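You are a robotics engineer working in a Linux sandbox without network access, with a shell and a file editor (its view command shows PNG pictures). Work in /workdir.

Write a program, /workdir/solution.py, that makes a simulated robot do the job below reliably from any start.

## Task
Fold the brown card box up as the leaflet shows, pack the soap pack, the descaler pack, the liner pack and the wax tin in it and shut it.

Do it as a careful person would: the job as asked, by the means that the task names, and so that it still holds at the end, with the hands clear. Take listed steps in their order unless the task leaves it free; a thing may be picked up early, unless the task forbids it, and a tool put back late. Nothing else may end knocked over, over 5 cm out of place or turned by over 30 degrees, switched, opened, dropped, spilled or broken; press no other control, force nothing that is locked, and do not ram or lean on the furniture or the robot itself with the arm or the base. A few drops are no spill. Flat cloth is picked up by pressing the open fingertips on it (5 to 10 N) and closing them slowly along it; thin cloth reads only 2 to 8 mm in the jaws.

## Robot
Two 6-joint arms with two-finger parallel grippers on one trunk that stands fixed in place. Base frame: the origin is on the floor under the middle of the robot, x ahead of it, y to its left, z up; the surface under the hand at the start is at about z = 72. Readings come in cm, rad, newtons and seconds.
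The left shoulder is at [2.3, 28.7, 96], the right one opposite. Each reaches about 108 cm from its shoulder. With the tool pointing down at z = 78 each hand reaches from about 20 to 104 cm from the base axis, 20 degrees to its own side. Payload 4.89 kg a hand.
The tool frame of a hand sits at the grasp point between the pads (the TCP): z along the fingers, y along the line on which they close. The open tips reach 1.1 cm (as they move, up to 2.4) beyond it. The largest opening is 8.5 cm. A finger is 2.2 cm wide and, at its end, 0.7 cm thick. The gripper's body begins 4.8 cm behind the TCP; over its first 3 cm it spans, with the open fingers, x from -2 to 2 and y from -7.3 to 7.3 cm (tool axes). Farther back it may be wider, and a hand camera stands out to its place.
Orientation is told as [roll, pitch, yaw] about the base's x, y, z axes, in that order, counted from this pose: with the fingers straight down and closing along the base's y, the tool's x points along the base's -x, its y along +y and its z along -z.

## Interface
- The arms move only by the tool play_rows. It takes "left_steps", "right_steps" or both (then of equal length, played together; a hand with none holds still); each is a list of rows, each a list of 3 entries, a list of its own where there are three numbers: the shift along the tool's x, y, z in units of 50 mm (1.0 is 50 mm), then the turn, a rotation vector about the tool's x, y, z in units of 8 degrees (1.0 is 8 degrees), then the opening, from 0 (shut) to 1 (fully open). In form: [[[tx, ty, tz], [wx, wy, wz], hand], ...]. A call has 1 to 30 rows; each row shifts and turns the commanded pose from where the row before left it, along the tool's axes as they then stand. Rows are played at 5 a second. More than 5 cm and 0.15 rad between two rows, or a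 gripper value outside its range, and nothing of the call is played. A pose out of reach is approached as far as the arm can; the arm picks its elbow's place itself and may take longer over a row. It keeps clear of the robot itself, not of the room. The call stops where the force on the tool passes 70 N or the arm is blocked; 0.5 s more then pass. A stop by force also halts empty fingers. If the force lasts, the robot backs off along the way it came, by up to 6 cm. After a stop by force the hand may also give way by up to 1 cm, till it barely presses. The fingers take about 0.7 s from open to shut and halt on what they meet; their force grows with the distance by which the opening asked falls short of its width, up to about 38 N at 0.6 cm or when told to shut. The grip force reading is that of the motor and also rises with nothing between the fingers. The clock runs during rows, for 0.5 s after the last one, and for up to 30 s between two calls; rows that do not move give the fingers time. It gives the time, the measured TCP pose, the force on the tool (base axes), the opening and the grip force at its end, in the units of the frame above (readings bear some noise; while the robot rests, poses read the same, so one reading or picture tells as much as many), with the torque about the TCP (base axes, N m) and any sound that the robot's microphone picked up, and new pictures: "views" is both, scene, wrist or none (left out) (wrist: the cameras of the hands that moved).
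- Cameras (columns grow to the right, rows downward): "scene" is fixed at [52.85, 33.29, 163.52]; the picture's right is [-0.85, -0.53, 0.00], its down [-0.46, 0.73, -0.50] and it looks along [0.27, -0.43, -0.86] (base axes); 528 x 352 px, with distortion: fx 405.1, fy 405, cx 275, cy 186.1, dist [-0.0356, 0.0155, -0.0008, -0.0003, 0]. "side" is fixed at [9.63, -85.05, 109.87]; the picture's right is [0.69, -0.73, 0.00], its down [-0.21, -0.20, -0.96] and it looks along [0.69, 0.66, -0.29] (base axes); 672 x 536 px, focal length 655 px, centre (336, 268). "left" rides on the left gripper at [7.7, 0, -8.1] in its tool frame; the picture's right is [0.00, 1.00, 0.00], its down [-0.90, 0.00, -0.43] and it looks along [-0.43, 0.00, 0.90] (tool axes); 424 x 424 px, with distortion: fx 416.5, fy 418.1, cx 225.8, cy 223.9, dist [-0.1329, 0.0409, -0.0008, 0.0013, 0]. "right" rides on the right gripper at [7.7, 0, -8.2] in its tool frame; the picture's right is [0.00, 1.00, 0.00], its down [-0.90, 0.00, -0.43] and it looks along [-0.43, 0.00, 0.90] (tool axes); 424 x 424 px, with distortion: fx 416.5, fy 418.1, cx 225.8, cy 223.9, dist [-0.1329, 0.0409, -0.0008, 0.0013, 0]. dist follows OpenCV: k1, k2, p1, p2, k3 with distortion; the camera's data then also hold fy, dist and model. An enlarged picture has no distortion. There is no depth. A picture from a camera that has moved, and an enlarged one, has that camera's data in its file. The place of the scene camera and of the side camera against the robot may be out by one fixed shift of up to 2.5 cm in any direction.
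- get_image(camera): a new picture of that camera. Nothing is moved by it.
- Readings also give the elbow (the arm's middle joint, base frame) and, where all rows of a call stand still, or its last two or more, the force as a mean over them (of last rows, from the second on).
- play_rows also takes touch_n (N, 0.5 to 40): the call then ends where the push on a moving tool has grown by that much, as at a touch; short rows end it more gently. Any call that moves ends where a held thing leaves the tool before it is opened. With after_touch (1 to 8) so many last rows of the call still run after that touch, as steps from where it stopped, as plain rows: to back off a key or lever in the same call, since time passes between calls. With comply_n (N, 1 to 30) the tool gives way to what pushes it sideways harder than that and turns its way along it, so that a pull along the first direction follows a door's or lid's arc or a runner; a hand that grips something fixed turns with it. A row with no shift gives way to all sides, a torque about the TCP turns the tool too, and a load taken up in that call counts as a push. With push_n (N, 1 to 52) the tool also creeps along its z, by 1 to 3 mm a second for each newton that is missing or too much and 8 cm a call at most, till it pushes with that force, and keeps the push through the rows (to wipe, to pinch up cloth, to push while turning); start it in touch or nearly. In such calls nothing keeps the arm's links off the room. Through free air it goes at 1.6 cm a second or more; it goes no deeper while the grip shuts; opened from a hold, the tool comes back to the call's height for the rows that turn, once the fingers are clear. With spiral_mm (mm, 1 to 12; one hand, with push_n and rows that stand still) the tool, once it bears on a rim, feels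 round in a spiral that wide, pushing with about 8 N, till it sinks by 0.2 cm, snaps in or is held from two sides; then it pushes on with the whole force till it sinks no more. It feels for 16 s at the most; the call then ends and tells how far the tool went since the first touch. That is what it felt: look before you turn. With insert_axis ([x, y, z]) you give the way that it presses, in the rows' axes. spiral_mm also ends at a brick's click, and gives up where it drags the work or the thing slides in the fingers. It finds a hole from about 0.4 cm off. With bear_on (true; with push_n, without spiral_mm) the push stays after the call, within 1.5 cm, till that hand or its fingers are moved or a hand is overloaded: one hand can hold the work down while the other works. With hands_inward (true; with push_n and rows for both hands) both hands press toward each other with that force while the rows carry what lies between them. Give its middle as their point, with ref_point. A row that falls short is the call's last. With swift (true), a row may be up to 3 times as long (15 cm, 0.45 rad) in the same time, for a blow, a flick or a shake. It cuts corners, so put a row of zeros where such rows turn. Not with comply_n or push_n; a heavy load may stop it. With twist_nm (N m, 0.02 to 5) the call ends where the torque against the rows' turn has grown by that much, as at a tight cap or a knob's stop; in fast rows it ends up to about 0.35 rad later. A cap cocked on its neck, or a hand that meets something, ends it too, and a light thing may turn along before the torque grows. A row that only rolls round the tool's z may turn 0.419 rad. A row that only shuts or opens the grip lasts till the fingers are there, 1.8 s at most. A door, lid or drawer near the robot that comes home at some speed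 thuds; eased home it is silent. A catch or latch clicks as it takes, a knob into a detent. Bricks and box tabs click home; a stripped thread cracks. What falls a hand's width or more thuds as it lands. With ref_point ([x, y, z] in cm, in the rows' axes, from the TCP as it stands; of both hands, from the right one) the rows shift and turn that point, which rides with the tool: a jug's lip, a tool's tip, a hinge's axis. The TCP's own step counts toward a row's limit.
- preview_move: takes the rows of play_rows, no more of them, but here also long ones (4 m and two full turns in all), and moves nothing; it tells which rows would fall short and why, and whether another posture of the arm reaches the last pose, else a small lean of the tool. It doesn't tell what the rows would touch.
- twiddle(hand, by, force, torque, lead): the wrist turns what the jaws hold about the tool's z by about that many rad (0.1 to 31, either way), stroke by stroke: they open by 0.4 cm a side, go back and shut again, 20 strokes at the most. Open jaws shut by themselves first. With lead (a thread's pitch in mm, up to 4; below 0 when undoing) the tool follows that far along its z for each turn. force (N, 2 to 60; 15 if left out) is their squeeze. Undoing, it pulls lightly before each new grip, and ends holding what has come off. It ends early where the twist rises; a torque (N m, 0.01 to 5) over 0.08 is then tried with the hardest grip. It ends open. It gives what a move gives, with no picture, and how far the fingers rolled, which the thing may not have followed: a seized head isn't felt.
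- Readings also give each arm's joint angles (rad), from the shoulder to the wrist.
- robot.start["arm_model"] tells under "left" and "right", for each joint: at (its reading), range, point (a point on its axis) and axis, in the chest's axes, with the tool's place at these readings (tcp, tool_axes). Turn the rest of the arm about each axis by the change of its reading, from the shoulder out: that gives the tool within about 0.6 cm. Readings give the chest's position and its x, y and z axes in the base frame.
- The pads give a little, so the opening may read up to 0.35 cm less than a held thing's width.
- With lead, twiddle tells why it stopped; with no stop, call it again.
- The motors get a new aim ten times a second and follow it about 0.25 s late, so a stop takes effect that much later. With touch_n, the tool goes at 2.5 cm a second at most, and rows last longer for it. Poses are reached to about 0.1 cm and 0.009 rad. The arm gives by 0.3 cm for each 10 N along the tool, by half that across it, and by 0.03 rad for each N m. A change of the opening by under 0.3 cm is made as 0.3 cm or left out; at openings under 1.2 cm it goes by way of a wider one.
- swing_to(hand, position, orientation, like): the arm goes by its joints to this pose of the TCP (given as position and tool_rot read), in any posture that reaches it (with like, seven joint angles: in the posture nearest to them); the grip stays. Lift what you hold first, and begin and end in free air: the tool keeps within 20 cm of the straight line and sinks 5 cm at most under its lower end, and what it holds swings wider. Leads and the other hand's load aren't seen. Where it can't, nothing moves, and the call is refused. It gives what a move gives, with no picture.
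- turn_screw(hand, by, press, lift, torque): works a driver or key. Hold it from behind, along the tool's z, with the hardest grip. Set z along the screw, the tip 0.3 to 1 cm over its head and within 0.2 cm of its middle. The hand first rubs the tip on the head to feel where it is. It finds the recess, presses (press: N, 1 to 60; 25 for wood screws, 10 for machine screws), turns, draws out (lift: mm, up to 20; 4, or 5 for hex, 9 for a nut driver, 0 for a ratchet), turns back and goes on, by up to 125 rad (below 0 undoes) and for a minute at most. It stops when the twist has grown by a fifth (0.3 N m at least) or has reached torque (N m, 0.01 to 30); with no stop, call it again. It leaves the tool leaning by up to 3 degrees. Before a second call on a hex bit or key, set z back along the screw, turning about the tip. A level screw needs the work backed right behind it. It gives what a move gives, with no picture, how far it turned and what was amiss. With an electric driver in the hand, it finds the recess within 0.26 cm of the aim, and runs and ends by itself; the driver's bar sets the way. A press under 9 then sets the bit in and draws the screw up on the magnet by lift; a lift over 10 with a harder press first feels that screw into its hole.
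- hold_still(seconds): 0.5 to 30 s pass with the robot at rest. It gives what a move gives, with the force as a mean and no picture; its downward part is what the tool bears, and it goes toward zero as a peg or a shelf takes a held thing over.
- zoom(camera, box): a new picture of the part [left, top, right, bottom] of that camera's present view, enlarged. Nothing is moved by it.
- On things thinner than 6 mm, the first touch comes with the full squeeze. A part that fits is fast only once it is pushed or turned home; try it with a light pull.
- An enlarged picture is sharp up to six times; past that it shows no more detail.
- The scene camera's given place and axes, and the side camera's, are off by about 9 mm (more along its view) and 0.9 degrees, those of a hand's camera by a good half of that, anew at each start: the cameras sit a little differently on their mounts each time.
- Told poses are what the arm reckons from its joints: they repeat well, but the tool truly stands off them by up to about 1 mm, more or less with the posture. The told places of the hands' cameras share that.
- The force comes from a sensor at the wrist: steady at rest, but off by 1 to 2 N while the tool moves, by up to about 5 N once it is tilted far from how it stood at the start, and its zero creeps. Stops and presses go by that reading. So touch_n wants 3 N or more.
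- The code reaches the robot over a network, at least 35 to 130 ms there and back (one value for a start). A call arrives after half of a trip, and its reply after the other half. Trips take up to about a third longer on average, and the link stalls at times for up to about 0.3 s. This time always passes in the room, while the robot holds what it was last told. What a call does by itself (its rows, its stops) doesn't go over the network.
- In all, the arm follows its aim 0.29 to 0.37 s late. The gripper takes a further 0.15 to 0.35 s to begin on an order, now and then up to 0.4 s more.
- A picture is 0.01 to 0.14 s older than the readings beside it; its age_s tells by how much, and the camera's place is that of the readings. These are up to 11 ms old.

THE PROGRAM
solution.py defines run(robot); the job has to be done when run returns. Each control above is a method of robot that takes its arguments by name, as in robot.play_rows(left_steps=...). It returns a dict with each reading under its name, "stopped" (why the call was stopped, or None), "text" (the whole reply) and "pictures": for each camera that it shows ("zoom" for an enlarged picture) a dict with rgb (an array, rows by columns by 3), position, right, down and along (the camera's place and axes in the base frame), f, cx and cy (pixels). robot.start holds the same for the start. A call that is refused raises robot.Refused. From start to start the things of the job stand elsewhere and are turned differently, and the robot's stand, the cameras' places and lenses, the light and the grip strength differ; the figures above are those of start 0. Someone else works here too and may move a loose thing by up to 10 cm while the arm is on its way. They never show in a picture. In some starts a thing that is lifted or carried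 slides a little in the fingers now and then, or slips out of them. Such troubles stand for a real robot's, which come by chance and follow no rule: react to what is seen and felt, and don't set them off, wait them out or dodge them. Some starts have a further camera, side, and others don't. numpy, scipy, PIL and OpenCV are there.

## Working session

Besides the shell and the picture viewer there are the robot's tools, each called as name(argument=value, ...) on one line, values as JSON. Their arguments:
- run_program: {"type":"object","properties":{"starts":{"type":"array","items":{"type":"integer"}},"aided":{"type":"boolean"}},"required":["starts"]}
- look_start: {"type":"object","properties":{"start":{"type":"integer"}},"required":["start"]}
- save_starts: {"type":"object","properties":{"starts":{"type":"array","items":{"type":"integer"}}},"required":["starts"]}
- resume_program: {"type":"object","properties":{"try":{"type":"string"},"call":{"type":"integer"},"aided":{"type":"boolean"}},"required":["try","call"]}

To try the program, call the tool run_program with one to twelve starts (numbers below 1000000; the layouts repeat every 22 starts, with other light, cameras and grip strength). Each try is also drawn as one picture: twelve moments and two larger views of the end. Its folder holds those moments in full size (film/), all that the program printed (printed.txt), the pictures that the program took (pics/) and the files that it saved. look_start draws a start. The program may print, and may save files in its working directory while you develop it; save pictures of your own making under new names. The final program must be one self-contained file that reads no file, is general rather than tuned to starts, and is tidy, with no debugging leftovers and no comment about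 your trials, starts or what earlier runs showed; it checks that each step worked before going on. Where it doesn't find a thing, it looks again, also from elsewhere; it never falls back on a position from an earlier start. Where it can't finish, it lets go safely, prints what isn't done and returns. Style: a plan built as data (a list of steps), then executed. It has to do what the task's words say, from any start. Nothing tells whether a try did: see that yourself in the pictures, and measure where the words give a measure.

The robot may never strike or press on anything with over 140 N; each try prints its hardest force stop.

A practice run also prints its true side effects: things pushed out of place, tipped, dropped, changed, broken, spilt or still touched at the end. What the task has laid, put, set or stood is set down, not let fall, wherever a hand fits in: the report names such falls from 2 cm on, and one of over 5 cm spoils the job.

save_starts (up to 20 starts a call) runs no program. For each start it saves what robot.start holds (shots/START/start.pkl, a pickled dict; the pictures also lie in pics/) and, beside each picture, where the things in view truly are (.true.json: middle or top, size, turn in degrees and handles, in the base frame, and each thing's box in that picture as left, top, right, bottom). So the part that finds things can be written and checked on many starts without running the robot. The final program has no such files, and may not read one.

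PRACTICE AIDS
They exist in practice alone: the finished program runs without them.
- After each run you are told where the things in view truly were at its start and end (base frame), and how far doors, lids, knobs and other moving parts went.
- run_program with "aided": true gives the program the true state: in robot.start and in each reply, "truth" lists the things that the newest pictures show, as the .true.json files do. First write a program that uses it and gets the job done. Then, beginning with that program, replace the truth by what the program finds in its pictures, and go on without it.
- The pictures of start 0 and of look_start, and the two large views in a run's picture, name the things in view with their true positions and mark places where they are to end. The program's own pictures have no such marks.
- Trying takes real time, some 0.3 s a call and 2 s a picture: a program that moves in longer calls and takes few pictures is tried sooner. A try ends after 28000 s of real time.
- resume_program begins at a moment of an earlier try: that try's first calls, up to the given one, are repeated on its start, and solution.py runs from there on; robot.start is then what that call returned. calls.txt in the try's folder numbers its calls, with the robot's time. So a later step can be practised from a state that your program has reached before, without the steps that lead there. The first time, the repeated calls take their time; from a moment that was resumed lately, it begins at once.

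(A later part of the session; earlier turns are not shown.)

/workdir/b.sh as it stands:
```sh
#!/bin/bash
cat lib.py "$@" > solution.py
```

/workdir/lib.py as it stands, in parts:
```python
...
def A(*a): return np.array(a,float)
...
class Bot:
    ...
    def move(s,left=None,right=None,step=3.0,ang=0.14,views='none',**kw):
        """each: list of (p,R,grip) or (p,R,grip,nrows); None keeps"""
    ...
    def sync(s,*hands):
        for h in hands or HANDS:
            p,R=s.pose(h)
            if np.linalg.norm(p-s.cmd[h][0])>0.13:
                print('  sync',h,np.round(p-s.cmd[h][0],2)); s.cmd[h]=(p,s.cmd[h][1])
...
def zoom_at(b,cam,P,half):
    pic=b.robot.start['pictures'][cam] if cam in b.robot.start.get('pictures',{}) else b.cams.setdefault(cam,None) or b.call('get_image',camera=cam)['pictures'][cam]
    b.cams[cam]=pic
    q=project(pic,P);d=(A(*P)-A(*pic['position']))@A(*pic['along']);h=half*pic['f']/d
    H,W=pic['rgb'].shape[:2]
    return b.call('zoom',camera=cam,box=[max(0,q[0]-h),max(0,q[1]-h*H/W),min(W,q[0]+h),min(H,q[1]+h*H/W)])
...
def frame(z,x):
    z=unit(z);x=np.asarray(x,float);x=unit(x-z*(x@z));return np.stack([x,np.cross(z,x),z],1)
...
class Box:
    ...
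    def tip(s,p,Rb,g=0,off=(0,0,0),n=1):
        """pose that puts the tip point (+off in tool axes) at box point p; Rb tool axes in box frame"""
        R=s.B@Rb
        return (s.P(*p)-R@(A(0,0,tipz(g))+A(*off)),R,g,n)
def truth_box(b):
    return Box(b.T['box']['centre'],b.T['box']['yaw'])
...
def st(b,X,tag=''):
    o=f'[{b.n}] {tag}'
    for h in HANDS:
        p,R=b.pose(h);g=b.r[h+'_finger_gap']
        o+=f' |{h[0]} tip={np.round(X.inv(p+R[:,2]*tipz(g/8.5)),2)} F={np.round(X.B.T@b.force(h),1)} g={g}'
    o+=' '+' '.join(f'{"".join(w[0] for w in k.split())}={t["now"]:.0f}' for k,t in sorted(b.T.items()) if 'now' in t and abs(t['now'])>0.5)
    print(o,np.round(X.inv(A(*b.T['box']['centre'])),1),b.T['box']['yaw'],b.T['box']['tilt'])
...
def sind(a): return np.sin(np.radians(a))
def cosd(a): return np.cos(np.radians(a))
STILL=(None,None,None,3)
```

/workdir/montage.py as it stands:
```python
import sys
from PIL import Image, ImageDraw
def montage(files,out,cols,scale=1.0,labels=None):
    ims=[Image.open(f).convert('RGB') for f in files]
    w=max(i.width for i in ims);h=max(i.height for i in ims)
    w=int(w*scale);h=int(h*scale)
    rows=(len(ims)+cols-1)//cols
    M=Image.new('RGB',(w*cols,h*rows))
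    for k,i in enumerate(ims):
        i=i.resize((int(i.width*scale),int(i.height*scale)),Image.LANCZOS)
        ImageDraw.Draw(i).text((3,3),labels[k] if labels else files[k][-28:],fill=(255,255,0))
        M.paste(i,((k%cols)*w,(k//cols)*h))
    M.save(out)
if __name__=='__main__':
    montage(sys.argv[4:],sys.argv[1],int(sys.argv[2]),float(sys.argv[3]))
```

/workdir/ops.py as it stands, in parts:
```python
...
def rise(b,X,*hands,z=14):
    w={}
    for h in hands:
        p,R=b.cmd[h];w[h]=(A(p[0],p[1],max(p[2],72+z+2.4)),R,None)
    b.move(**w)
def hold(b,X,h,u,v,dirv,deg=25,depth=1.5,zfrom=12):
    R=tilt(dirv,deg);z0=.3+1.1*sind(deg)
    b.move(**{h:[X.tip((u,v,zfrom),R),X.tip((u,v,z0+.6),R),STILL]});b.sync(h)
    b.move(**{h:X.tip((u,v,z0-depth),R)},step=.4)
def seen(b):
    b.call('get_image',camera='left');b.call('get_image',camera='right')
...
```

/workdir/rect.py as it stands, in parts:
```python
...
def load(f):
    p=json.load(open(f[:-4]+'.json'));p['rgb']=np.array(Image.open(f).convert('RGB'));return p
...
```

```bash
cd /workdir; cat runs/017_start5/printed.txt; cat runs/017_start5/calls.txt; ls runs/017_start5 runs/017_start5/pics
```

```text
[6] lift |l tip=[-4.43 -4.19  0.73] F=[-3.9 -1.5 23.6] g=0.0 |r tip=[9.75 0.   4.55] F=[0.5 0.2 0. ] g=0.0 rs=16 [-0.6 -0.1  0.1] 165.0 0
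[7] rel |l tip=[-4.43 -4.19  0.74] F=[-3.7 -1.1 24. ] g=0.0 |r tip=[15.15 -0.02  1.77] F=[0.1 0.4 0.3] g=0.0 rs=16 [-0.6 -0.1  0.1] 165.0 0
[8] over |l tip=[-4.42 -4.18  0.74] F=[-3.7 -1.3 24. ] g=0.0 |r tip=[ 5.93 -0.01  1.8 ] F=[0.5 0.5 0.4] g=0.0 rs=16 [-0.6 -0.1  0.1] 165.0 0
[9] rel |l tip=[-4.43 -4.17  0.74] F=[-3.6 -1.5 23.7] g=0.0 |r tip=[12.64  0.07 11.93] F=[-0.5 -0.  -0.4] g=0.0 rs=16 [-0.6 -0.1  0.1] 165.0 0
[18] lift |l tip=[ 3.   -4.11  0.72] F=[10.8 -1.  29. ] g=0.0 |r tip=[-9.77  0.    4.63] F=[-0.5  0.3  0. ] g=0.0 ls=22 rs=16 [0.2 0.1 0.1] 164.0 0
[19] rel |l tip=[ 2.99 -4.1   0.72] F=[10.3 -0.7 29.3] g=0.0 |r tip=[-15.12  -0.02   1.83] F=[-0.3  0.3  0.1] g=0.0 ls=22 rs=16 [0.2 0.1 0.1] 164.0 0
[20] over |l tip=[ 2.99 -4.1   0.72] F=[ 9.5 -0.9 28.5] g=0.0 |r tip=[-6.15 -0.11  2.46] F=[-2.9 -0.1 10.1] g=0.0 lbe=-14 lfe=-14 ls=141 rs=16 [0.2 0.1 0.1] 164.0 0
[21] rel |l tip=[ 2.98 -4.1   0.72] F=[ 9.7 -0.8 28.9] g=0.0 |r tip=[-12.6   -0.05  11.99] F=[-0.1 -0.2 -0.5] g=0.0 lbe=-1 lfe=-1 ls=74 rs=16 [0.2 0.1 0.1] 164.0 0
[28] ear |l tip=[-0.07 -5.05  0.77] F=[ 3.6 -0.2 11.4] g=0.0 |r tip=[10.2   4.53  2.09] F=[0.1 0.1 0. ] g=8.53 lbe=-1 lfe=-1 ls=74 rs=16 [0.  0.  0.1] 164.0 0
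[29] pinch |l tip=[-0.07 -5.05  0.77] F=[ 3.7  0.  11.3] g=0.0 |r tip=[9.2  4.51 1.92] F=[ 0.3 -0.  -0.3] g=0.0 lbe=-1 lfe=-1 ls=74 rs=16 [0.  0.  0.1] 164.0 0
[30] rel |l tip=[-0.07 -5.05  0.77] F=[ 3.1 -0.  11.1] g=0.0 |r tip=[ 9.2   4.48 11.92] F=[-0.2  0.3 -0.8] g=2.6 lbe=-1 lfe=-1 ls=74 rs=16 [0.  0.  0.1] 164.0 0
[33] ear |l tip=[-0.09 -5.06  0.77] F=[ 3.   0.1 11.2] g=0.0 |r tip=[-10.34   4.44   2.16] F=[ 0.8 -0.1  0.2] g=8.53 lbe=146 lfe=-1 ls=71 rs=16 [-0.1 -0.   0.1] 164.0 0
[34] pinch |l tip=[-0.23 -5.08  0.77] F=[-2.4  0.1  9.2] g=0.0 |r tip=[-9.08  4.35  1.88] F=[ 3.9 -0.8 -1.7] g=0.97 lbe=172 lfe=-1 ls=89 rs=16 [-0.6  0.   0.1] 165.0 0
[35] rel |l tip=[-0.23 -5.07  0.77] F=[-1.8 -0.1  9.4] g=0.0 |r tip=[-9.27  4.39 11.95] F=[-0.2 -0.1 -0.3] g=2.52 lbe=97 lfe=-1 ls=74 rs=16 [-0.6 -0.1  0.1] 165.0 0
[43] ear |l tip=[10.32 -4.57  2.25] F=[-0.3 -0.7  0. ] g=8.48 |r tip=[-0.07 17.96  0.7 ] F=[ 3.1 -0.3 11.5] g=0.0 lbe=97 lfe=-1 ls=74 rs=16 [0.  0.  0.2] 165.0 0
[44] pinch |l tip=[ 9.25 -4.52  2.01] F=[ 0.  -0.8 -0.2] g=0.0 |r tip=[-0.08 17.96  0.7 ] F=[ 2.9 -0.3 11.5] g=0.0 lbe=97 lfe=-1 ls=74 rs=16 [0.  0.  0.2] 165.0 0
[45] rel |l tip=[ 9.29 -4.53 12.05] F=[-0.4 -0.4 -0.2] g=2.6 |r tip=[-0.08 17.95  0.7 ] F=[ 2.9 -0.  11.6] g=0.0 lbe=97 lfe=-1 ls=74 rs=16 [0.  0.  0.2] 165.0 0
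  sync left [-8.65 -0.24 10.1 ]
[48] ear |l tip=[ -8.73 -10.5   11.  ] F=[-0.5 -0.1  0.5] g=8.53 |r tip=[-0.09 17.95  0.7 ] F=[ 3.  -0.2 11.5] g=0.0 lbe=97 lfe=-1 ls=74 rs=16 [0.  0.  0.2] 165.0 0
[49] pinch |l tip=[ -7.63 -10.44  10.83] F=[-0.4 -0.  -0.2] g=0.0 |r tip=[-0.09 17.95  0.7 ] F=[ 2.9  0.  11.8] g=0.0 lbe=97 lfe=-1 ls=74 rs=16 [0.  0.  0.2] 165.0 0
[50] rel |l tip=[ -7.5  -10.51  16.77] F=[-0.5  0.1 -0.2] g=2.6 |r tip=[-0.09 17.95  0.7 ] F=[ 3.  -0.  11.8] g=0.0 lbe=97 lfe=-1 ls=74 rs=16 [0.  0.  0.2] 165.0 0
1 5.7 s play_rows
2 7.7 s play_rows
3 12.7 s play_rows
4 15.2 s play_rows
5 22.2 s play_rows
6 24.1 s play_rows
7 26.9 s play_rows
8 32.7 s play_rows
9 35.4 s play_rows
10 37.2 s play_rows
11 37.3 s get_image
12 37.4 s get_image
13 40.1 s play_rows
14 42.1 s play_rows
15 46.2 s play_rows
16 48.8 s play_rows
17 55.5 s play_rows
18 57.4 s play_rows
19 60.2 s play_rows
20 65.9 s play_rows
21 68.7 s play_rows
22 70.5 s play_rows
23 70.6 s get_image
24 70.7 s get_image
25 73.2 s play_rows
26 74.6 s play_rows
27 78.9 s play_rows
28 84.0 s play_rows
29 87.2 s play_rows
30 90.4 s play_rows
31 90.6 s zoom
32 94.7 s play_rows
33 99.9 s play_rows
34 103.3 s play_rows
35 106.9 s play_rows
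36 108.7 s play_rows
37 108.8 s get_image
38 108.9 s get_image
39 110.4 s play_rows
40 114.7 s play_rows
41 116.0 s play_rows
42 118.7 s play_rows
43 123.9 s play_rows
44 126.9 s play_rows
45 129.9 s play_rows
46 132.1 s play_rows
47 133.4 s play_rows
48 134.5 s play_rows
49 137.7 s play_rows
50 140.4 s play_rows
51 140.6 s zoom
runs/017_start5:
calls.txt
film
film.png
log.txt
pics
printed.txt
solution.py

runs/017_start5/pics:
000_left.json
000_left.png
000_right.json
000_right.png
000_scene.json
000_scene.png
000_side.json
000_side.png
009_right.json
009_right.png
010_right.json
010_right.png
011_right.json
011_right.png
013_right.json
013_right.png
015_left.json
015_left.png
016_right.json
016_right.png
025_right.json
025_right.png
026_right.json
026_right.png
027_right.json
027_right.png
029_right.json
029_right.png
031_left.json
031_left.png
032_right.json
032_right.png
038_right.json
038_right.png
040_right.json
040_right.png
041_right.json
041_right.png
043_zoom.json
043_zoom.png
045_right.json
045_right.png
047_right.json
047_right.png
048_right.json
048_right.png
051_left.json
051_left.png
052_right.json
052_right.png
058_left.json
058_left.png
060_left.json
060_left.png
061_left.json
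061_left.png
065_left.json
065_left.png
066_left.json
066_left.png
067_left.json
067_left.png
069_zoom.json
069_zoom.png
```

View /workdir/start0/pics/000_scene.png

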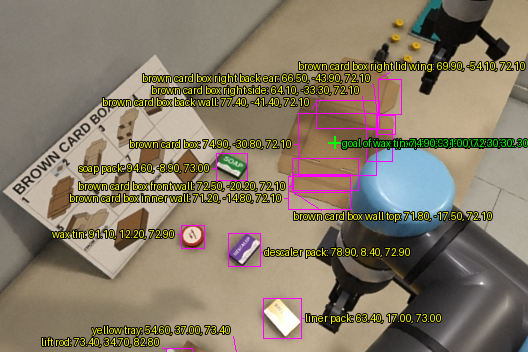

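View /workdir/runs/017_start5/film.png

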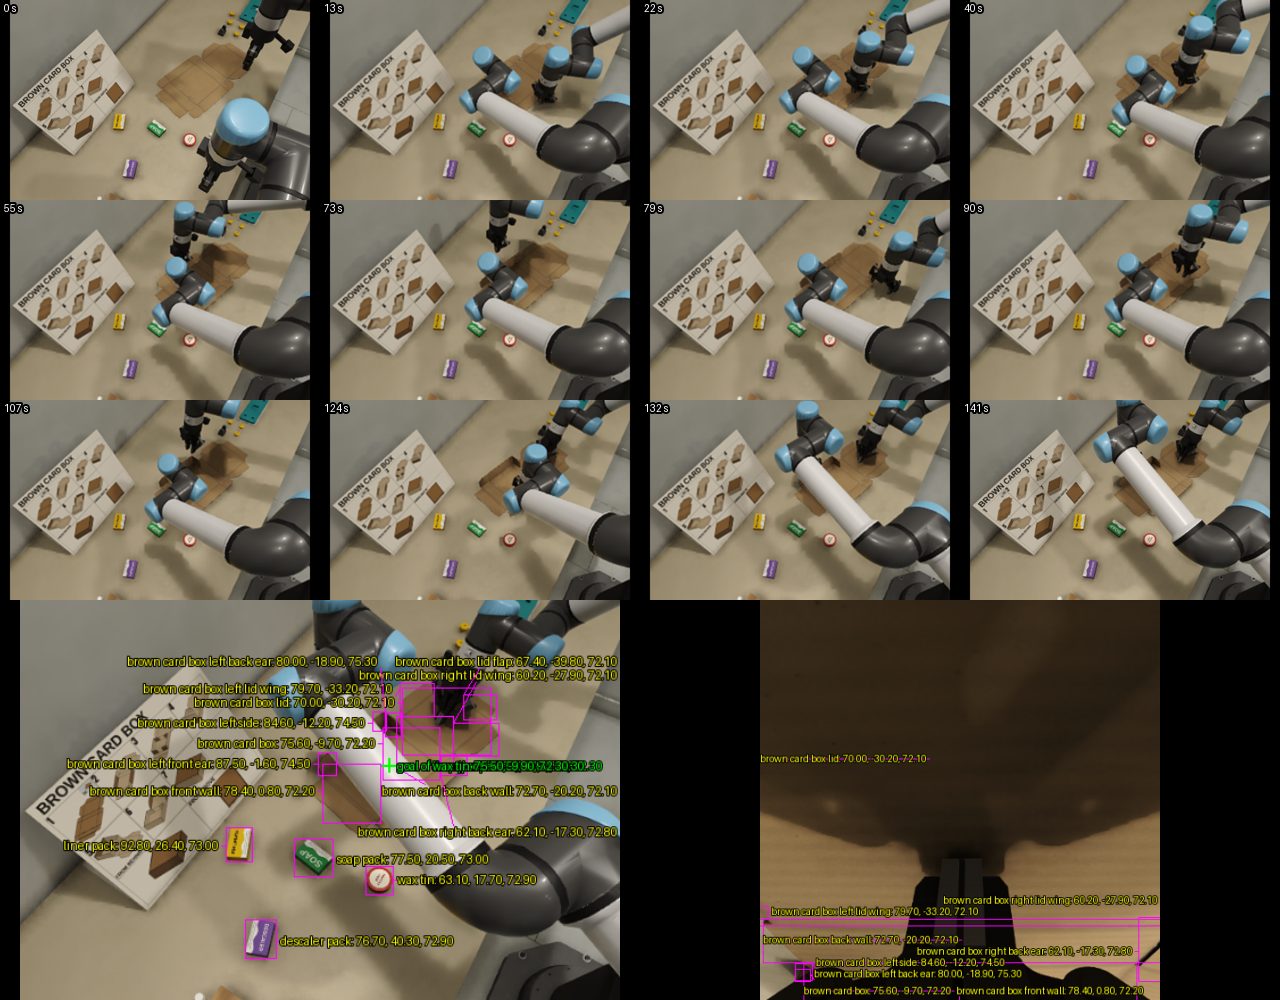

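```bash
cd /workdir; head -12 runs/017_start5/log.txt; ls v; python3 -c "
import json
for t in json.load(open('shots/5/pics/000_scene.true.json')): print(t)
" | cut -c1-600
```

```text
1 t=5.7 l cmd=[79.93 -5.78 75.54] e=[ 0.01  0.04 -0.  ] re=[ 0.001 -0.    -0.002] F=[0.4, -0.5, -1.7] | r cmd=[ 55.64  -6.87 103.46] e=[0.   0.01 0.01] re=[0. 0. 0.] F=[0.3, 0.1, 0.1] []
2 t=7.7 l cmd=[79.93 -5.78 73.44] e=[0.01 0.06 1.46] re=[-0.004 -0.001 -0.002] F=[-8.3, 2.5, 26.6] | r cmd=[ 55.64  -6.87 103.46] e=[-0.09  0.01  0.07] re=[-0.    -0.001 -0.   ] F=[0.2, -0.1, 0.0] []
3 t=12.7 l cmd=[79.93 -5.78 73.44] e=[0.03 0.05 1.46] re=[-0.004 -0.001 -0.002] F=[-7.7, 2.3, 26.4] | r cmd=[60.14 -5.32 75.4 ] e=[ 0.01 -0.06 -0.01] re=[-0.003 -0.002 -0.004] F=[-0.1, -0.3, 0.6] []
4 t=15.2 l cmd=[79.93 -5.78 73.44] e=[0.36 0.07 1.48] re=[-0.004 -0.016  0.001] F=[3.3, 0.8, 23.6] | r cmd=[62.3  -5.94 74.25] e=[-0.47  0.09  0.13] re=[0.002 0.013 0.003] F=[-16.4, 2.9, 6.8] []
5 t=22.2 l cmd=[79.93 -5.78 73.44] e=[0.44 0.07 1.47] re=[-0.005 -0.017 -0.001] F=[4.4, 0.5, 23.8] | r cmd=[64.76 -6.65 78.88] e=[-0.01 -0.03 -0.04] re=[-0.002 -0.001 -0.001] F=[-0.1, -0.3, 0.0] []
6 t=24.1 l cmd=[79.93 -5.78 73.44] e=[0.43 0.07 1.47] re=[-0.005 -0.017 -0.001] F=[4.2, 0.4, 23.6] | r cmd=[65.27 -6.79 79.03] e=[ 0.05 -0.02 -0.08] re=[-0.002 -0.001 -0.001] F=[-0.5, -0.1, 0.0] []
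7 t=26.9 l cmd=[79.93 -5.78 73.44] e=[0.43 0.07 1.47] re=[-0.006 -0.016 -0.001] F=[3.9, 0.0, 24.0] | r cmd=[60.14 -5.32 76.2 ] e=[ 0.    0.02 -0.03] re=[-0.002 -0.001 -0.001] F=[-0.2, -0.4, 0.3] []
8 t=32.7 l cmd=[79.93 -5.78 73.44] e=[0.42 0.07 1.47] re=[-0.006 -0.016 -0.001] F=[3.9, 0.2, 24.0] | r cmd=[68.93 -7.85 76.27] e=[ 0.07 -0.   -0.07] re=[-0.002 -0.001 -0.001] F=[-0.6, -0.3, 0.4] []
9 t=35.4 l cmd=[79.93 -5.78 73.44] e=[0.42 0.06 1.47] re=[-0.006 -0.016 -0.001] F=[3.9, 0.4, 23.7] | r cmd=[62.54 -6.01 86.4 ] e=[-0.02 -0.07 -0.07] re=[-0.003 -0.003 -0.001] F=[0.5, -0.1, -0.4] []
10 t=37.2 l cmd=[79.93 -5.78 88.4 ] e=[ 0.    0.01 -0.06] re=[ 0.001 -0.    -0.002] F=[0.6, -0.5, -2.4] | r cmd=[62.54 -6.01 86.4 ] e=[ 0.05 -0.07 -0.11] re=[-0.002 -0.001 -0.001] F=[0.4, -0.1, -0.3] []
13 t=40.1 l cmd=[73.6  -3.98 75.54] e=[ 0.02  0.06 -0.02] re=[ 0.    -0.    -0.003] F=[0.6, -0.1, -2.1] | r cmd=[62.54 -6.01 86.4 ] e=[ 0.05 -0.08 -0.1 ] re=[-0.002 -0.001 -0.001] F=[0.2, -0.3, -0.2] []
14 t=42.1 l cmd=[73.6  -3.98 73.44] e=[0.05 0.08 1.45] re=[-0.004 -0.001 -0.005] F=[-9.0, 2.8, 28.7] | r cmd=[62.54 -6.01 86.4 ] e=[-0.    0.02 -0.07] re=[-0.003 -0.003 -0.001] F=[0.4, 0.0, -0.1] []
a.png
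b.png
t0.png
t1.png
t10.png
t11.png
t12.png
t13.png
t14.png
t15.png
t16.png
t17.png
t18.png
t19.png
t2.png
t20.png
t21.png
t3.png
t4.png
t5.png
t6.png
t7.png
t8.png
t9.png
time_s
things
```

```bash
cd /workdir
cat > e1.py <<'E'
def apose(X,s,v,uA,gap,al,depth,cam=1,n=1,gcmd=None):
    # A's outer bottom edge at |u|=uA, z=.3-depth; tilt al raises B
    z=A(s*sind(al),0,-cosd(al));R=frame(z,[0,cam,0])
    sy=np.sign(R[0,1]*s)  # tool y sign toward B
    p,Rw,g,n=X.tip((s*uA,v,.3-depth),R,gap/8.5,(0,-sy*(gap/2+.65),0),n)
    return (p,Rw,(gap if gcmd is None else gcmd)/8.5,n)
def run(robot):
    b=Bot(robot);X=truth_box(b);h='right';s=1;v=0
    P=lambda *a,**k:apose(X,s,v,*a,**k)
    uA=13.5+.5-8.5-.65
    b.move(right=[P(uA,8.5,-2,-10),P(uA,8.5,-2,-.7),STILL]);b.sync(h)
    b.move(right=[P(uA,8.5,-2,1.3),STILL],step=.4,views='wrist');st(b,X,'down')
    b.move(right=[P(uA,7.6,-1,1.3,n=4),STILL],step=.4,views='wrist');st(b,X,'close');print(b.r['right_gripper_force'])
    gap=7.6
    for al in (4,8,12,16,20,24,28):
        gap-=.3;uA+=.1
        b.move(right=[P(uA,gap,al,1.3,n=3),STILL],step=.4,views='wrist');st(b,X,f'al {al} gap {gap:.1f}');print(b.r['right_gripper_force'])
        if al in (12,24): zoom_at(b,'side',X.P(10,0,2),9)
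    b.move(right=[P(uA,8.5,20,1.3,n=4),P(uA,8.5,0,1.3),STILL],step=.6,views='wrist');st(b,X,'rel')
E
./b.sh ops.py e1.py
```

```text
(no output)
```

run_program(starts=[5], aided=true)

```text
start 5: the program ran to its end; ended at 28 s after 14 calls; force stops 0; side effects: refill box is still touched; picture: runs/018_start5/film.png
truly, at the start (base frame, cm): brown card box middle [74.7, -9.5, 72.1], turned 164.0 degrees; soap pack middle [77.5, 20.5, 73.0], turned -8.0 degrees; brown card box inside top [74.7, -9.6, 72.3], turned 164.0 degrees; descaler pack middle [76.7, 40.3, 72.9], turned 112.0 degrees; liner pack middle [92.8, 26.4, 73.0], turned -61.0 degrees; wax tin middle [63.1, 17.7, 72.9], turned -90.0 degrees; brown card box right side middle [64.0, -6.5, 72.1], turned to 0.0 degrees (shut 90.0, open 0.0); brown card box right back ear middle [61.1, -16.9, 72.1], turned to 0.0 degrees (shut 90.0, open 0.0); brown card box right front ear middle [67.0, 4.1, 72.1], turned to -0.0 degrees (shut 90.0, open 0.0); lift rod middle [73.5, 54.7, 82.8], turned -90.0 degrees; brown card box back wall middle [71.8, -20.0, 72.1], turned to -0.0 degrees (shut 90.0, open 0.0); brown card box right lid wing middle [59.2, -27.5, 72.1], turned to 0.0 degrees (shut 90.0, open 0.0); yellow tray middle [54.6, 57.0, 73.4], turned -90.0 degrees; brown card box front wall middle [77.7, 1.0, 72.1], turned to -0.0 degrees (shut 90.0, open 0.0); brown card box wall top middle [78.4, 3.7, 72.1], turned to -0.0 degrees (shut 90.0, open 0.0); brown card box lid middle [69.0, -29.9, 72.1], turned to 0.0 degrees (shut 90.0, open 0.0)
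truly, at the end (base frame, cm): brown card box middle [74.7, -9.4, 72.1], turned 164.0 degrees; soap pack middle [77.5, 20.5, 73.0], turned -8.0 degrees; brown card box inside top [74.6, -9.6, 72.3], turned 164.0 degrees; descaler pack middle [76.7, 40.3, 72.9], turned 112.0 degrees; liner pack middle [92.8, 26.4, 73.0], turned -61.0 degrees; wax tin middle [63.1, 17.7, 72.9], turned -90.0 degrees; brown card box right side middle [64.0, -6.4, 72.2], turned to 0.0 degrees (shut 90.0, open 0.0); brown card box right back ear middle [61.0, -16.8, 72.2], turned to 0.0 degrees (shut 90.0, open 0.0); brown card box right front ear middle [67.0, 4.2, 72.2], turned to 0.0 degrees (shut 90.0, open 0.0); brown card box front wall middle [77.6, 1.0, 72.2], turned to 0.1 degrees (shut 90.0, open 0.0); brown card box back wall middle [71.7, -19.9, 72.1], turned to 0.0 degrees (shut 90.0, open 0.0); brown card box wall top middle [78.4, 3.7, 72.2], turned to -0.0 degrees (shut 90.0, open 0.0); brown card box inner wall middle [79.1, 6.4, 72.2], turned to -0.0 degrees (shut 90.0, open 0.0); brown card box left side middle [85.4, -12.4, 72.2], turned to 0.0 degrees (shut 90.0, open 0.0); brown card box right lid wing middle [59.1, -27.4, 72.2], turned to 0.0 degrees (shut 90.0, open 0.0); brown card box lid middle [68.9, -29.8, 72.2], turned to -0.0 degrees (shut 90.0, open 0.0)
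truly, parts that move: brown card box right side turns from 90 (shut) to 0 (open) degrees: 0 at the start, 0 to 11.6 on the way, 0 at the end; brown card box right back ear turns from 90 (shut) to 0 (open) degrees: 0 at the start, 0 to 0 on the way, 0 at the end; brown card box right front ear turns from 90 (shut) to 0 (open) degrees: -0 at the start, -0 to -0 on the way, 0 at the end; brown card box back wall turns from 90 (shut) to 0 (open) degrees: -0 at the start, -0 to -0 on the way, 0 at the end; brown card box right lid wing turns from 90 (shut) to 0 (open) degrees: 0 at the start, 0 to 0 on the way, 0 at the end; brown card box front wall turns from 90 (shut) to 0 (open) degrees: -0 at the start, -0 to 0.1 on the way, 0.1 at the end; brown card box wall top turns from 90 (shut) to 0 (open) degrees: -0 at the start, -0 to -0 on the way, -0 at the end; brown card box lid turns from 90 (shut) to 0 (open) degrees: 0 at the start, 0 to 0 on the way, -0 at the end
[2] down |l tip=[ 35.57 -34.07  28.8 ] F=[-0.  -0.2  0.1] g=8.53 |r tip=[ 9.73 -0.01  0.07] F=[ 5.1  5.2 26.7] g=8.55  [0.  0.  0.1] 164.0 0
[3] close |l tip=[ 35.57 -34.08  28.8 ] F=[ 0.1 -0.3  0.1] g=8.53 |r tip=[ 9.4  -0.1   0.13] F=[10.3  1.9 22.9] g=8.08  [-0.1 -0.1  0.1] 164.0 0
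17.8
[4] al 4 gap 7.3 |l tip=[ 35.55 -34.08  28.79] F=[-0.  -0.3 -0.3] g=8.53 |r tip=[ 9.1  -0.13  0.38] F=[ 6.3  0.6 18.7] g=7.71 rs=6 [-0.5 -0.   0.1] 164.0 0
16.0
[5] al 8 gap 7.0 |l tip=[ 35.56 -34.08  28.79] F=[ 0.1 -0.2 -0.1] g=8.53 |r tip=[ 9.04 -0.17  0.64] F=[ 5.8  1.  19.9] g=7.41 rs=12 [-0.7 -0.1  0.1] 164.0 0
16.9
[7] al 12 gap 6.7 |l tip=[ 35.52 -34.07  28.78] F=[-0.2 -0.3 -0.1] g=8.53 |r tip=[ 8.89 -0.02  0.09] F=[-1.9 -0.6  4.6] g=7.0  [-0.1 -0.   0.1] 164.0 0
1.8
[9] al 16 gap 6.4 |l tip=[ 35.52 -34.07  28.78] F=[-0.3 -0.3 -0.1] g=8.53 |r tip=[ 8.92 -0.01  0.17] F=[ 0.4 -0.4  2.9] g=6.59  [ 0.1 -0.1  0.1] 164.0 0
0.8
[10] al 20 gap 6.1 |l tip=[ 35.52 -34.07  28.79] F=[-0.1 -0.3 -0.1] g=8.53 |r tip=[ 8.78 -0.03  0.39] F=[ 0.2 -1.1  3.9] g=6.29  [ 0.1 -0.1  0.1] 164.0 0
0.8
[11] al 24 gap 5.8 |l tip=[ 35.52 -34.06  28.79] F=[-0.3 -0.3 -0.1] g=8.53 |r tip=[ 8.65 -0.03  0.55] F=[ 0.8 -0.2  3.2] g=5.96  [ 0.1 -0.1  0.1] 164.0 0
0.0
[13] al 28 gap 5.5 |l tip=[ 35.52 -34.06  28.79] F=[-0.3 -0.4 -0.1] g=8.53 |r tip=[8.47 0.01 0.7 ] F=[0.4 0.  3.8] g=5.68  [ 0.2 -0.   0.1] 164.0 0
0.0
[14] rel |l tip=[ 35.56 -34.05  28.81] F=[ 0.1 -0.6  0. ] g=8.53 |r tip=[10.29 -0.04 -0.08] F=[-0.1  2.7 20.5] g=8.72  [ 0.  -0.1  0.1] 164.0 0
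```

```bash
cd /workdir; ls runs/018_start5/pics; cat runs/018_start5/log.txt | cut -c1-30,105-400; python3 montage.py v/a.png 2 1 runs/018_start5/pics/*zoom.png runs/018_start5/pics/00[6-9]_right.png
```

```text
000_left.json
000_left.png
000_right.json
000_right.png
000_scene.json
000_scene.png
000_side.json
000_side.png
002_right.json
002_right.png
004_right.json
004_right.png
005_right.json
005_right.png
006_right.json
006_right.png
008_right.json
008_right.png
009_right.json
009_right.png
010_zoom.json
010_zoom.png
011_right.json
011_right.png
013_right.json
013_right.png
014_right.json
014_right.png
015_zoom.json
015_zoom.png
016_right.json
016_right.png
018_right.json
018_right.png
1 t=4.1 l cmd=[ 49.94  33.05 13.93] e=[ 0.03 -0.01 -0.02] re=[ 0.002 -0.001 -0.002] F=[-0.1, -0.1, 0.3] []
2 t=6.5 l cmd=[ 49.94  33.05 19 -6.8  71.93] e=[0.03 0.   1.24] re=[ 0.004  0.006 -0.002] F=[-6.3, -3.6, 26.7] []
3 t=8.6 l cmd=[ 49.94  33.05 14 -6.93 72.3 ] e=[-0.08  0.12  1.06] re=[ 0.001 -0.005 -0.002] F=[-10.4, 1.0, 22.9] []
4 t=11.2 l cmd=[ 49.94  33.05 .92 -6.98 72.76] e=[0.12 0.1  0.96] re=[-0.007 -0.027 -0.004] F=[-6.2, 1.2, 18.7] []
5 t=13.8 l cmd=[ 49.94  33.05 .1  -7.04 73.12] e=[0.11 0.15 0.95] re=[-0.007 -0.031 -0.002] F=[-5.9, 0.6, 19.9] []
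6 t=15.6 l cmd=[ 49.94  33.05  -7.1  73.45] e=[0.2  0.03 0.42] re=[-0.005 -0.019 -0.004] F=[-0.8, 0.3, 2.3] ['stopped in row 4 (right hand): the held thing left the tool; the commanded pose is now the measured one']
7 t=17.0 l cmd=[ 49.94  33.05 .32 -7.1  73.45] e=[ 0.14 -0.02  0.17] re=[ 0.    -0.007 -0.004] F=[2.0, 0.0, 4.6] []
9 t=19.1 l cmd=[ 49.94  33.05 .56 -7.17 73.74] e=[0.01 0.02 0.05] re=[-0.004 -0.003 -0.002] F=[-0.3, 0.5, 2.9] []
10 t=21.0 l cmd=[ 49.94  33.056.81 -7.24 73.96] e=[0.04 0.02 0.09] re=[-0. -0.  0.] F=[0.1, 1.1, 3.9] []
11 t=23.0 l cmd=[ 49.94  33.057.07 -7.31 74.14] e=[0.03 0.03 0.08] re=[-0.003 -0.003  0.001] F=[-0.7, 0.4, 3.2] []
13 t=25.1 l cmd=[ 49.94  33.057.34 -7.39 74.29] e=[ 0.06 -0.02  0.07] re=[-0.001 -0.004  0.003] F=[-0.4, 0.1, 3.8] []
14 t=27.8 l cmd=[ 49.94  33.05.65 -6.62 72.1 ] e=[ 0.16 -0.01  0.92] re=[ 0.002 -0.01  -0.006] F=[-0.6, -2.6, 20.5] []
```

View /workdir/v/a.png

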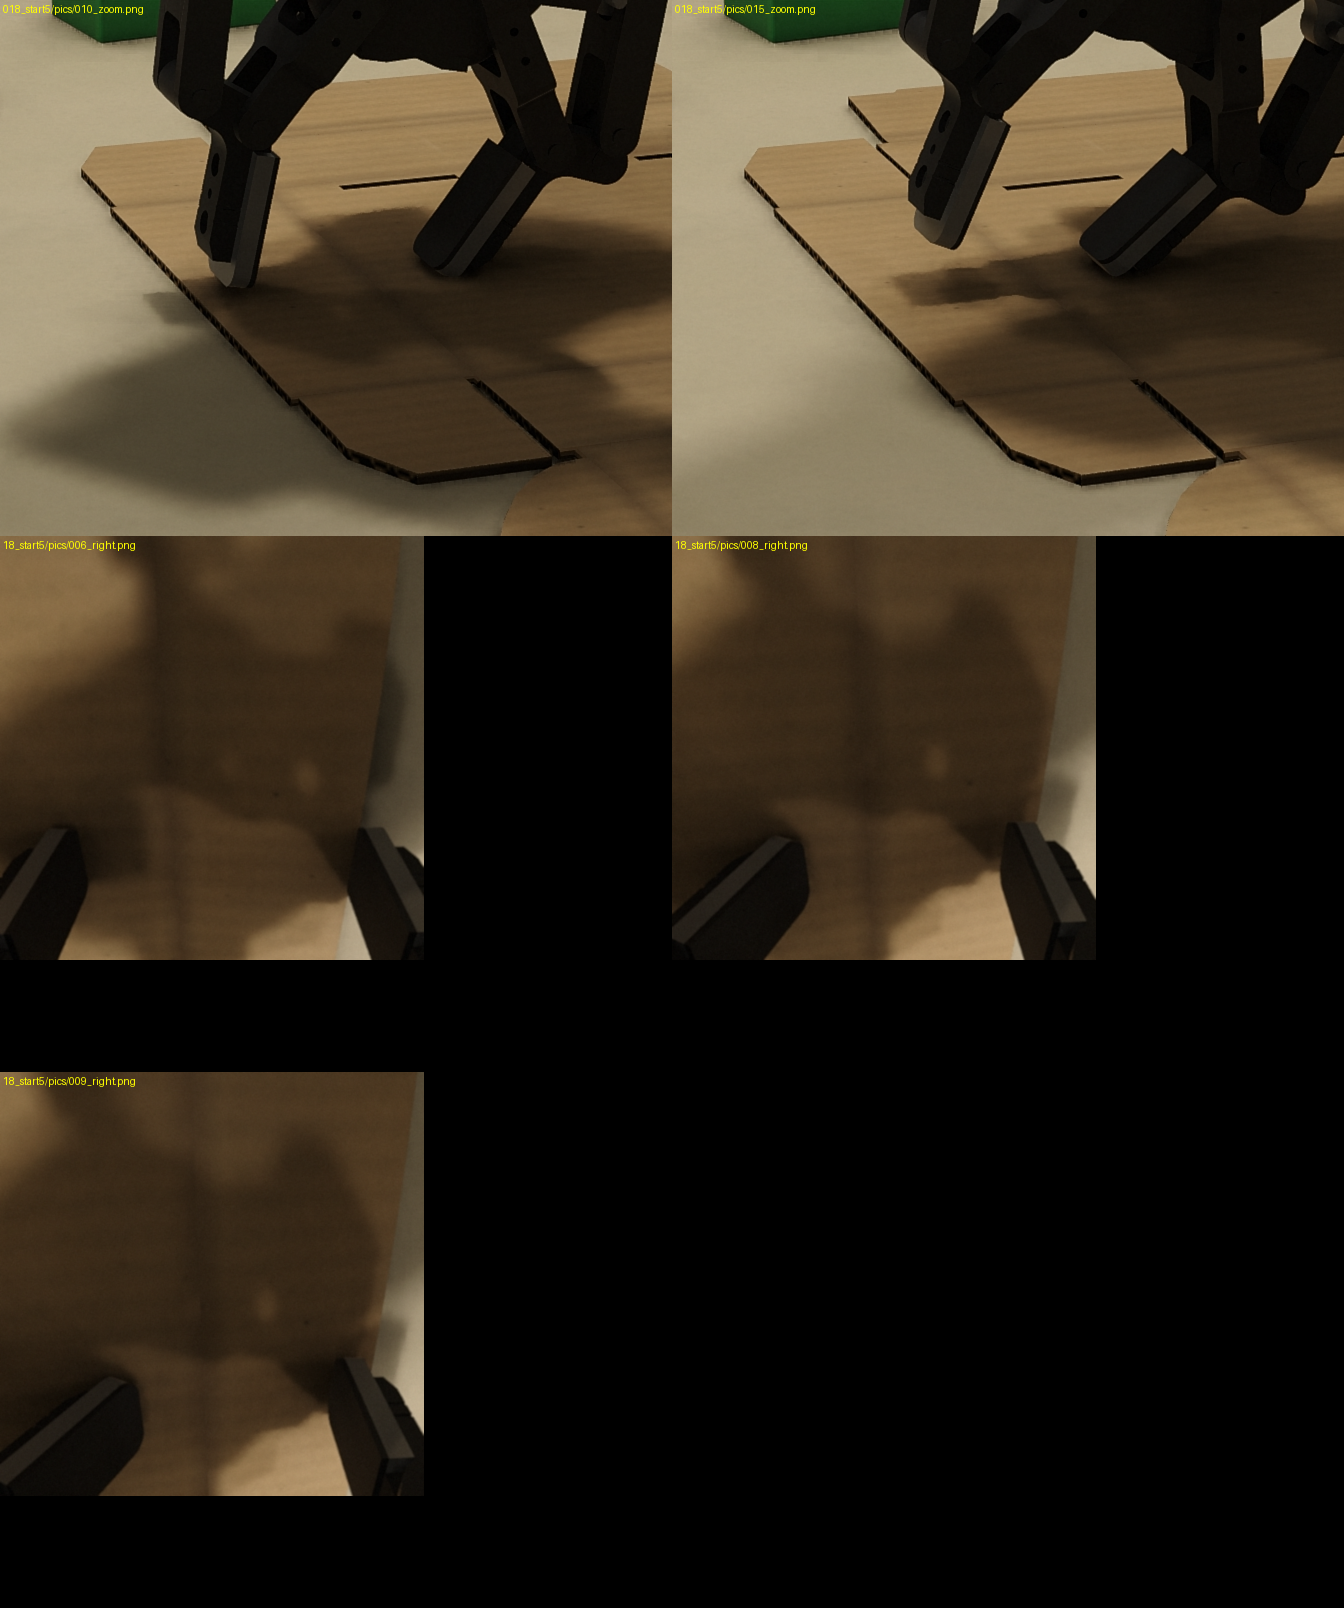

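```bash
cd /workdir
cat > e1.py <<'E'
def stroke(b,X,h,s,v,N,rise_,rows,cam=1):
    R=frame([0,0,-1],[0,cam,0]);off=(0,-.65*s*cam,0)
    P=lambda r,z,n=1:X.tip((s*r,v,z),R,0,off,n)
    b.move(**{h:[P(14.5,12),P(14.5,1),STILL]});b.sync(h)
    b.move(**{h:[P(14.3,-.15),P(12.9,-.15,4)]},step=.4,views='wrist');st(b,X,'touch')
    ax=[0,-s*cam,0]
    b.move(**{h:[STILL]},push_n=N,insert_axis=ax,views='wrist');st(b,X,'push')
    for k in range(4):
        p=b.cmd[h][0]
        b.move(**{h:[(p+A(0,0,rise_/4),None,0,rows)]},push_n=N,insert_axis=ax,views='wrist');st(b,X,'up')
    p=b.cmd[h][0]
    b.move(**{h:[(p+X.B@A(s*3,0,0),None,0),P(14.5,12)]},views='wrist');st(b,X,'rel')
def run(robot):
    b=Bot(robot);X=truth_box(b)
    hold(b,X,'left',-2,-5,(0,-1),deg=30,depth=1.8)
    stroke(b,X,'right',1,-1,15,2.8,2)
    rise(b,X,'left');seen(b);X=truth_box(b)
    hold(b,X,'left',2,-5,(0,-1),deg=30,depth=1.8)
    stroke(b,X,'right',-1,-1,20,2.8,2)
    rise(b,X,'left');seen(b);X=truth_box(b)
E
./b.sh ops.py e1.py
```

```text
(no output)
```

run_program(starts=[5], aided=true)

```text
start 5: the program ran to its end; ended at 46 s after 26 calls; force stops 0; side effects: none; picture: runs/019_start5/film.png
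truly, at the start (base frame, cm): brown card box middle [74.7, -9.5, 72.1], turned 164.0 degrees; soap pack middle [77.5, 20.5, 73.0], turned -8.0 degrees; brown card box inside top [74.7, -9.6, 72.3], turned 164.0 degrees; descaler pack middle [76.7, 40.3, 72.9], turned 112.0 degrees; liner pack middle [92.8, 26.4, 73.0], turned -61.0 degrees; wax tin middle [63.1, 17.7, 72.9], turned -90.0 degrees; brown card box right side middle [64.0, -6.5, 72.1], turned to 0.0 degrees (shut 90.0, open 0.0); brown card box right back ear middle [61.1, -16.9, 72.1], turned to 0.0 degrees (shut 90.0, open 0.0); brown card box right front ear middle [67.0, 4.1, 72.1], turned to -0.0 degrees (shut 90.0, open 0.0); lift rod middle [73.5, 54.7, 82.8], turned -90.0 degrees; brown card box back wall middle [71.8, -20.0, 72.1], turned to -0.0 degrees (shut 90.0, open 0.0); brown card box right lid wing middle [59.2, -27.5, 72.1], turned to 0.0 degrees (shut 90.0, open 0.0); yellow tray middle [54.6, 57.0, 73.4], turned -90.0 degrees; brown card box front wall middle [77.7, 1.0, 72.1], turned to -0.0 degrees (shut 90.0, open 0.0); brown card box wall top middle [78.4, 3.7, 72.1], turned to -0.0 degrees (shut 90.0, open 0.0); brown card box lid middle [69.0, -29.9, 72.1], turned to 0.0 degrees (shut 90.0, open 0.0)
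truly, at the end (base frame, cm): brown card box middle [75.0, -9.5, 72.2], turned 164.0 degrees; soap pack middle [77.5, 20.5, 73.0], turned -8.0 degrees; brown card box inside top [75.0, -9.7, 72.3], turned 164.0 degrees; descaler pack middle [76.7, 40.3, 72.9], turned 112.0 degrees; liner pack middle [92.8, 26.4, 73.0], turned -61.0 degrees; wax tin middle [63.1, 17.7, 72.9], turned -90.0 degrees; brown card box left side middle [85.6, -12.5, 72.7], turned to 12.0 degrees (shut 90.0, open 0.0); brown card box front wall middle [77.9, 0.9, 72.2], turned to 0.0 degrees (shut 90.0, open 0.0); brown card box left front ear middle [88.6, -1.9, 72.7], turned to 0.0 degrees (shut 90.0, open 0.0); brown card box wall top middle [78.7, 3.6, 72.2], turned to -0.0 degrees (shut 90.0, open 0.0); brown card box left back ear middle [82.7, -22.9, 72.7], turned to 0.0 degrees (shut 90.0, open 0.0); brown card box right front ear middle [67.3, 4.1, 72.4], turned to 0.0 degrees (shut 90.0, open 0.0); brown card box inner wall middle [79.4, 6.3, 72.2], turned to -0.0 degrees (shut 90.0, open 0.0); brown card box right side middle [64.3, -6.5, 72.4], turned to 5.6 degrees (shut 90.0, open 0.0); brown card box back wall middle [72.1, -20.0, 72.2], turned to -0.0 degrees (shut 90.0, open 0.0); brown card box right back ear middle [61.4, -16.9, 72.4], turned to 0.0 degrees (shut 90.0, open 0.0)
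truly, parts that move: brown card box right side turns from 90 (shut) to 0 (open) degrees: 0 at the start, 0 to 19.9 on the way, 5.6 at the end; brown card box right back ear turns from 90 (shut) to 0 (open) degrees: 0 at the start, 0 to 0 on the way, 0 at the end; brown card box right front ear turns from 90 (shut) to 0 (open) degrees: -0 at the start, -0 to -0 on the way, 0 at the end; brown card box back wall turns from 90 (shut) to 0 (open) degrees: -0 at the start, -0 to -0 on the way, -0 at the end; brown card box right lid wing turns from 90 (shut) to 0 (open) degrees: 0 at the start, 0 to 0 on the way, 0 at the end; brown card box front wall turns from 90 (shut) to 0 (open) degrees: -0 at the start, -0 to -0 on the way, 0 at the end; brown card box wall top turns from 90 (shut) to 0 (open) degrees: -0 at the start, -0 to -0 on the way, -0 at the end; brown card box lid turns from 90 (shut) to 0 (open) degrees: 0 at the start, 0 to 0 on the way, 0 at the end
[4] touch |l tip=[-2.19 -5.12  0.83] F=[ 6.6 -0.7 30.9] g=0.0 |r tip=[13.83 -0.99 -0.02] F=[10.4  2.6  5.6] g=0.0  [-0.2 -0.1  0.1] 164.0 0
[5] push |l tip=[-2.24 -5.15  0.84] F=[ 4.5 -0.7 30.6] g=0.0 |r tip=[13.73 -0.99 -0.03] F=[12.1  2.7  6.9] g=0.0  [-0.3 -0.1  0.1] 164.0 0
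[6] up |l tip=[-2.36 -5.17  0.81] F=[ 2.1 -0.5 30.3] g=0.0 |r tip=[13.62 -0.98  0.3 ] F=[ 8.5  0.4 -1.2] g=0.0 rs=4 [-0.4 -0.1  0.1] 165.0 0
[7] up |l tip=[-2.38 -5.17  0.81] F=[ 1.5 -0.4 30. ] g=0.0 |r tip=[13.47 -0.96  0.99] F=[10.3  1.9 -2.4] g=0.0 rs=12 [-0.4 -0.   0.1] 165.0 0
[8] up |l tip=[-2.4  -5.17  0.81] F=[ 1.  -0.2 29.9] g=0.0 |r tip=[13.27 -0.96  1.64] F=[10.   3.  -1.9] g=0.0 rs=20 [-0.5 -0.   0.1] 165.0 0
[9] up |l tip=[-2.4  -5.17  0.81] F=[ 1.3 -0.7 30.6] g=0.0 |r tip=[12.63 -0.96  2.55] F=[ 0.2  0.3 -0.6] g=0.0 rs=6 [-0.5 -0.   0.1] 165.0 0
[10] rel |l tip=[-2.4  -5.17  0.81] F=[ 1.  -0.6 30.2] g=0.0 |r tip=[15.1  -0.95 12.08] F=[ 0.   0.  -0.5] g=0.0 rs=6 [-0.5 -0.   0.1] 165.0 0
  sync right [0.02 0.13 0.04]
[17] touch |l tip=[ 1.93 -5.08  0.84] F=[11.7 -0.6 34.4] g=0.0 |r tip=[-14.06  -0.99   0.01] F=[-14.7  -2.2   0.1] g=0.0 ls=1 rs=6 [-0.1  0.1  0.1] 165.0 0
[18] push |l tip=[ 1.94 -5.07  0.84] F=[12.1 -0.3 34.5] g=0.0 |r tip=[-13.99  -0.91   0.  ] F=[-19.2  -1.2   0.8] g=0.0 rs=6 [-0.   0.1  0.1] 164.0 0
[19] up |l tip=[ 1.94 -5.06  0.84] F=[12.2 -0.4 34.7] g=0.0 |r tip=[-13.93  -0.87   0.65] F=[-17.8  -1.1  -0.5] g=0.0 ls=8 rs=6 [-0.   0.1  0.1] 164.0 0
[20] up |l tip=[ 1.94 -5.06  0.84] F=[12.4 -0.3 34.5] g=0.0 |r tip=[-13.81  -0.88   1.34] F=[-15.1   1.4  -0.8] g=0.0 ls=17 rs=6 [-0.   0.1  0.1] 164.0 0
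[21] up |l tip=[ 1.94 -5.06  0.84] F=[12.1 -0.3 34.2] g=0.0 |r tip=[-13.54  -0.88   2.1 ] F=[-12.3   2.2   0. ] g=0.0 ls=26 rs=6 [-0.   0.1  0.1] 164.0 0
[22] up |l tip=[ 1.94 -5.06  0.84] F=[12.  -0.3 34. ] g=0.0 |r tip=[-13.17  -0.88   2.76] F=[-9.6  1.1  0.8] g=0.0 ls=35 rs=6 [-0.   0.1  0.1] 164.0 0
[23] rel |l tip=[ 1.93 -5.06  0.84] F=[11.3 -0.3 33.3] g=0.0 |r tip=[-14.89  -1.11  11.88] F=[ 0.  -0.1 -0.2] g=0.0 ls=12 rs=6 [-0.   0.1  0.1] 164.0 0
```

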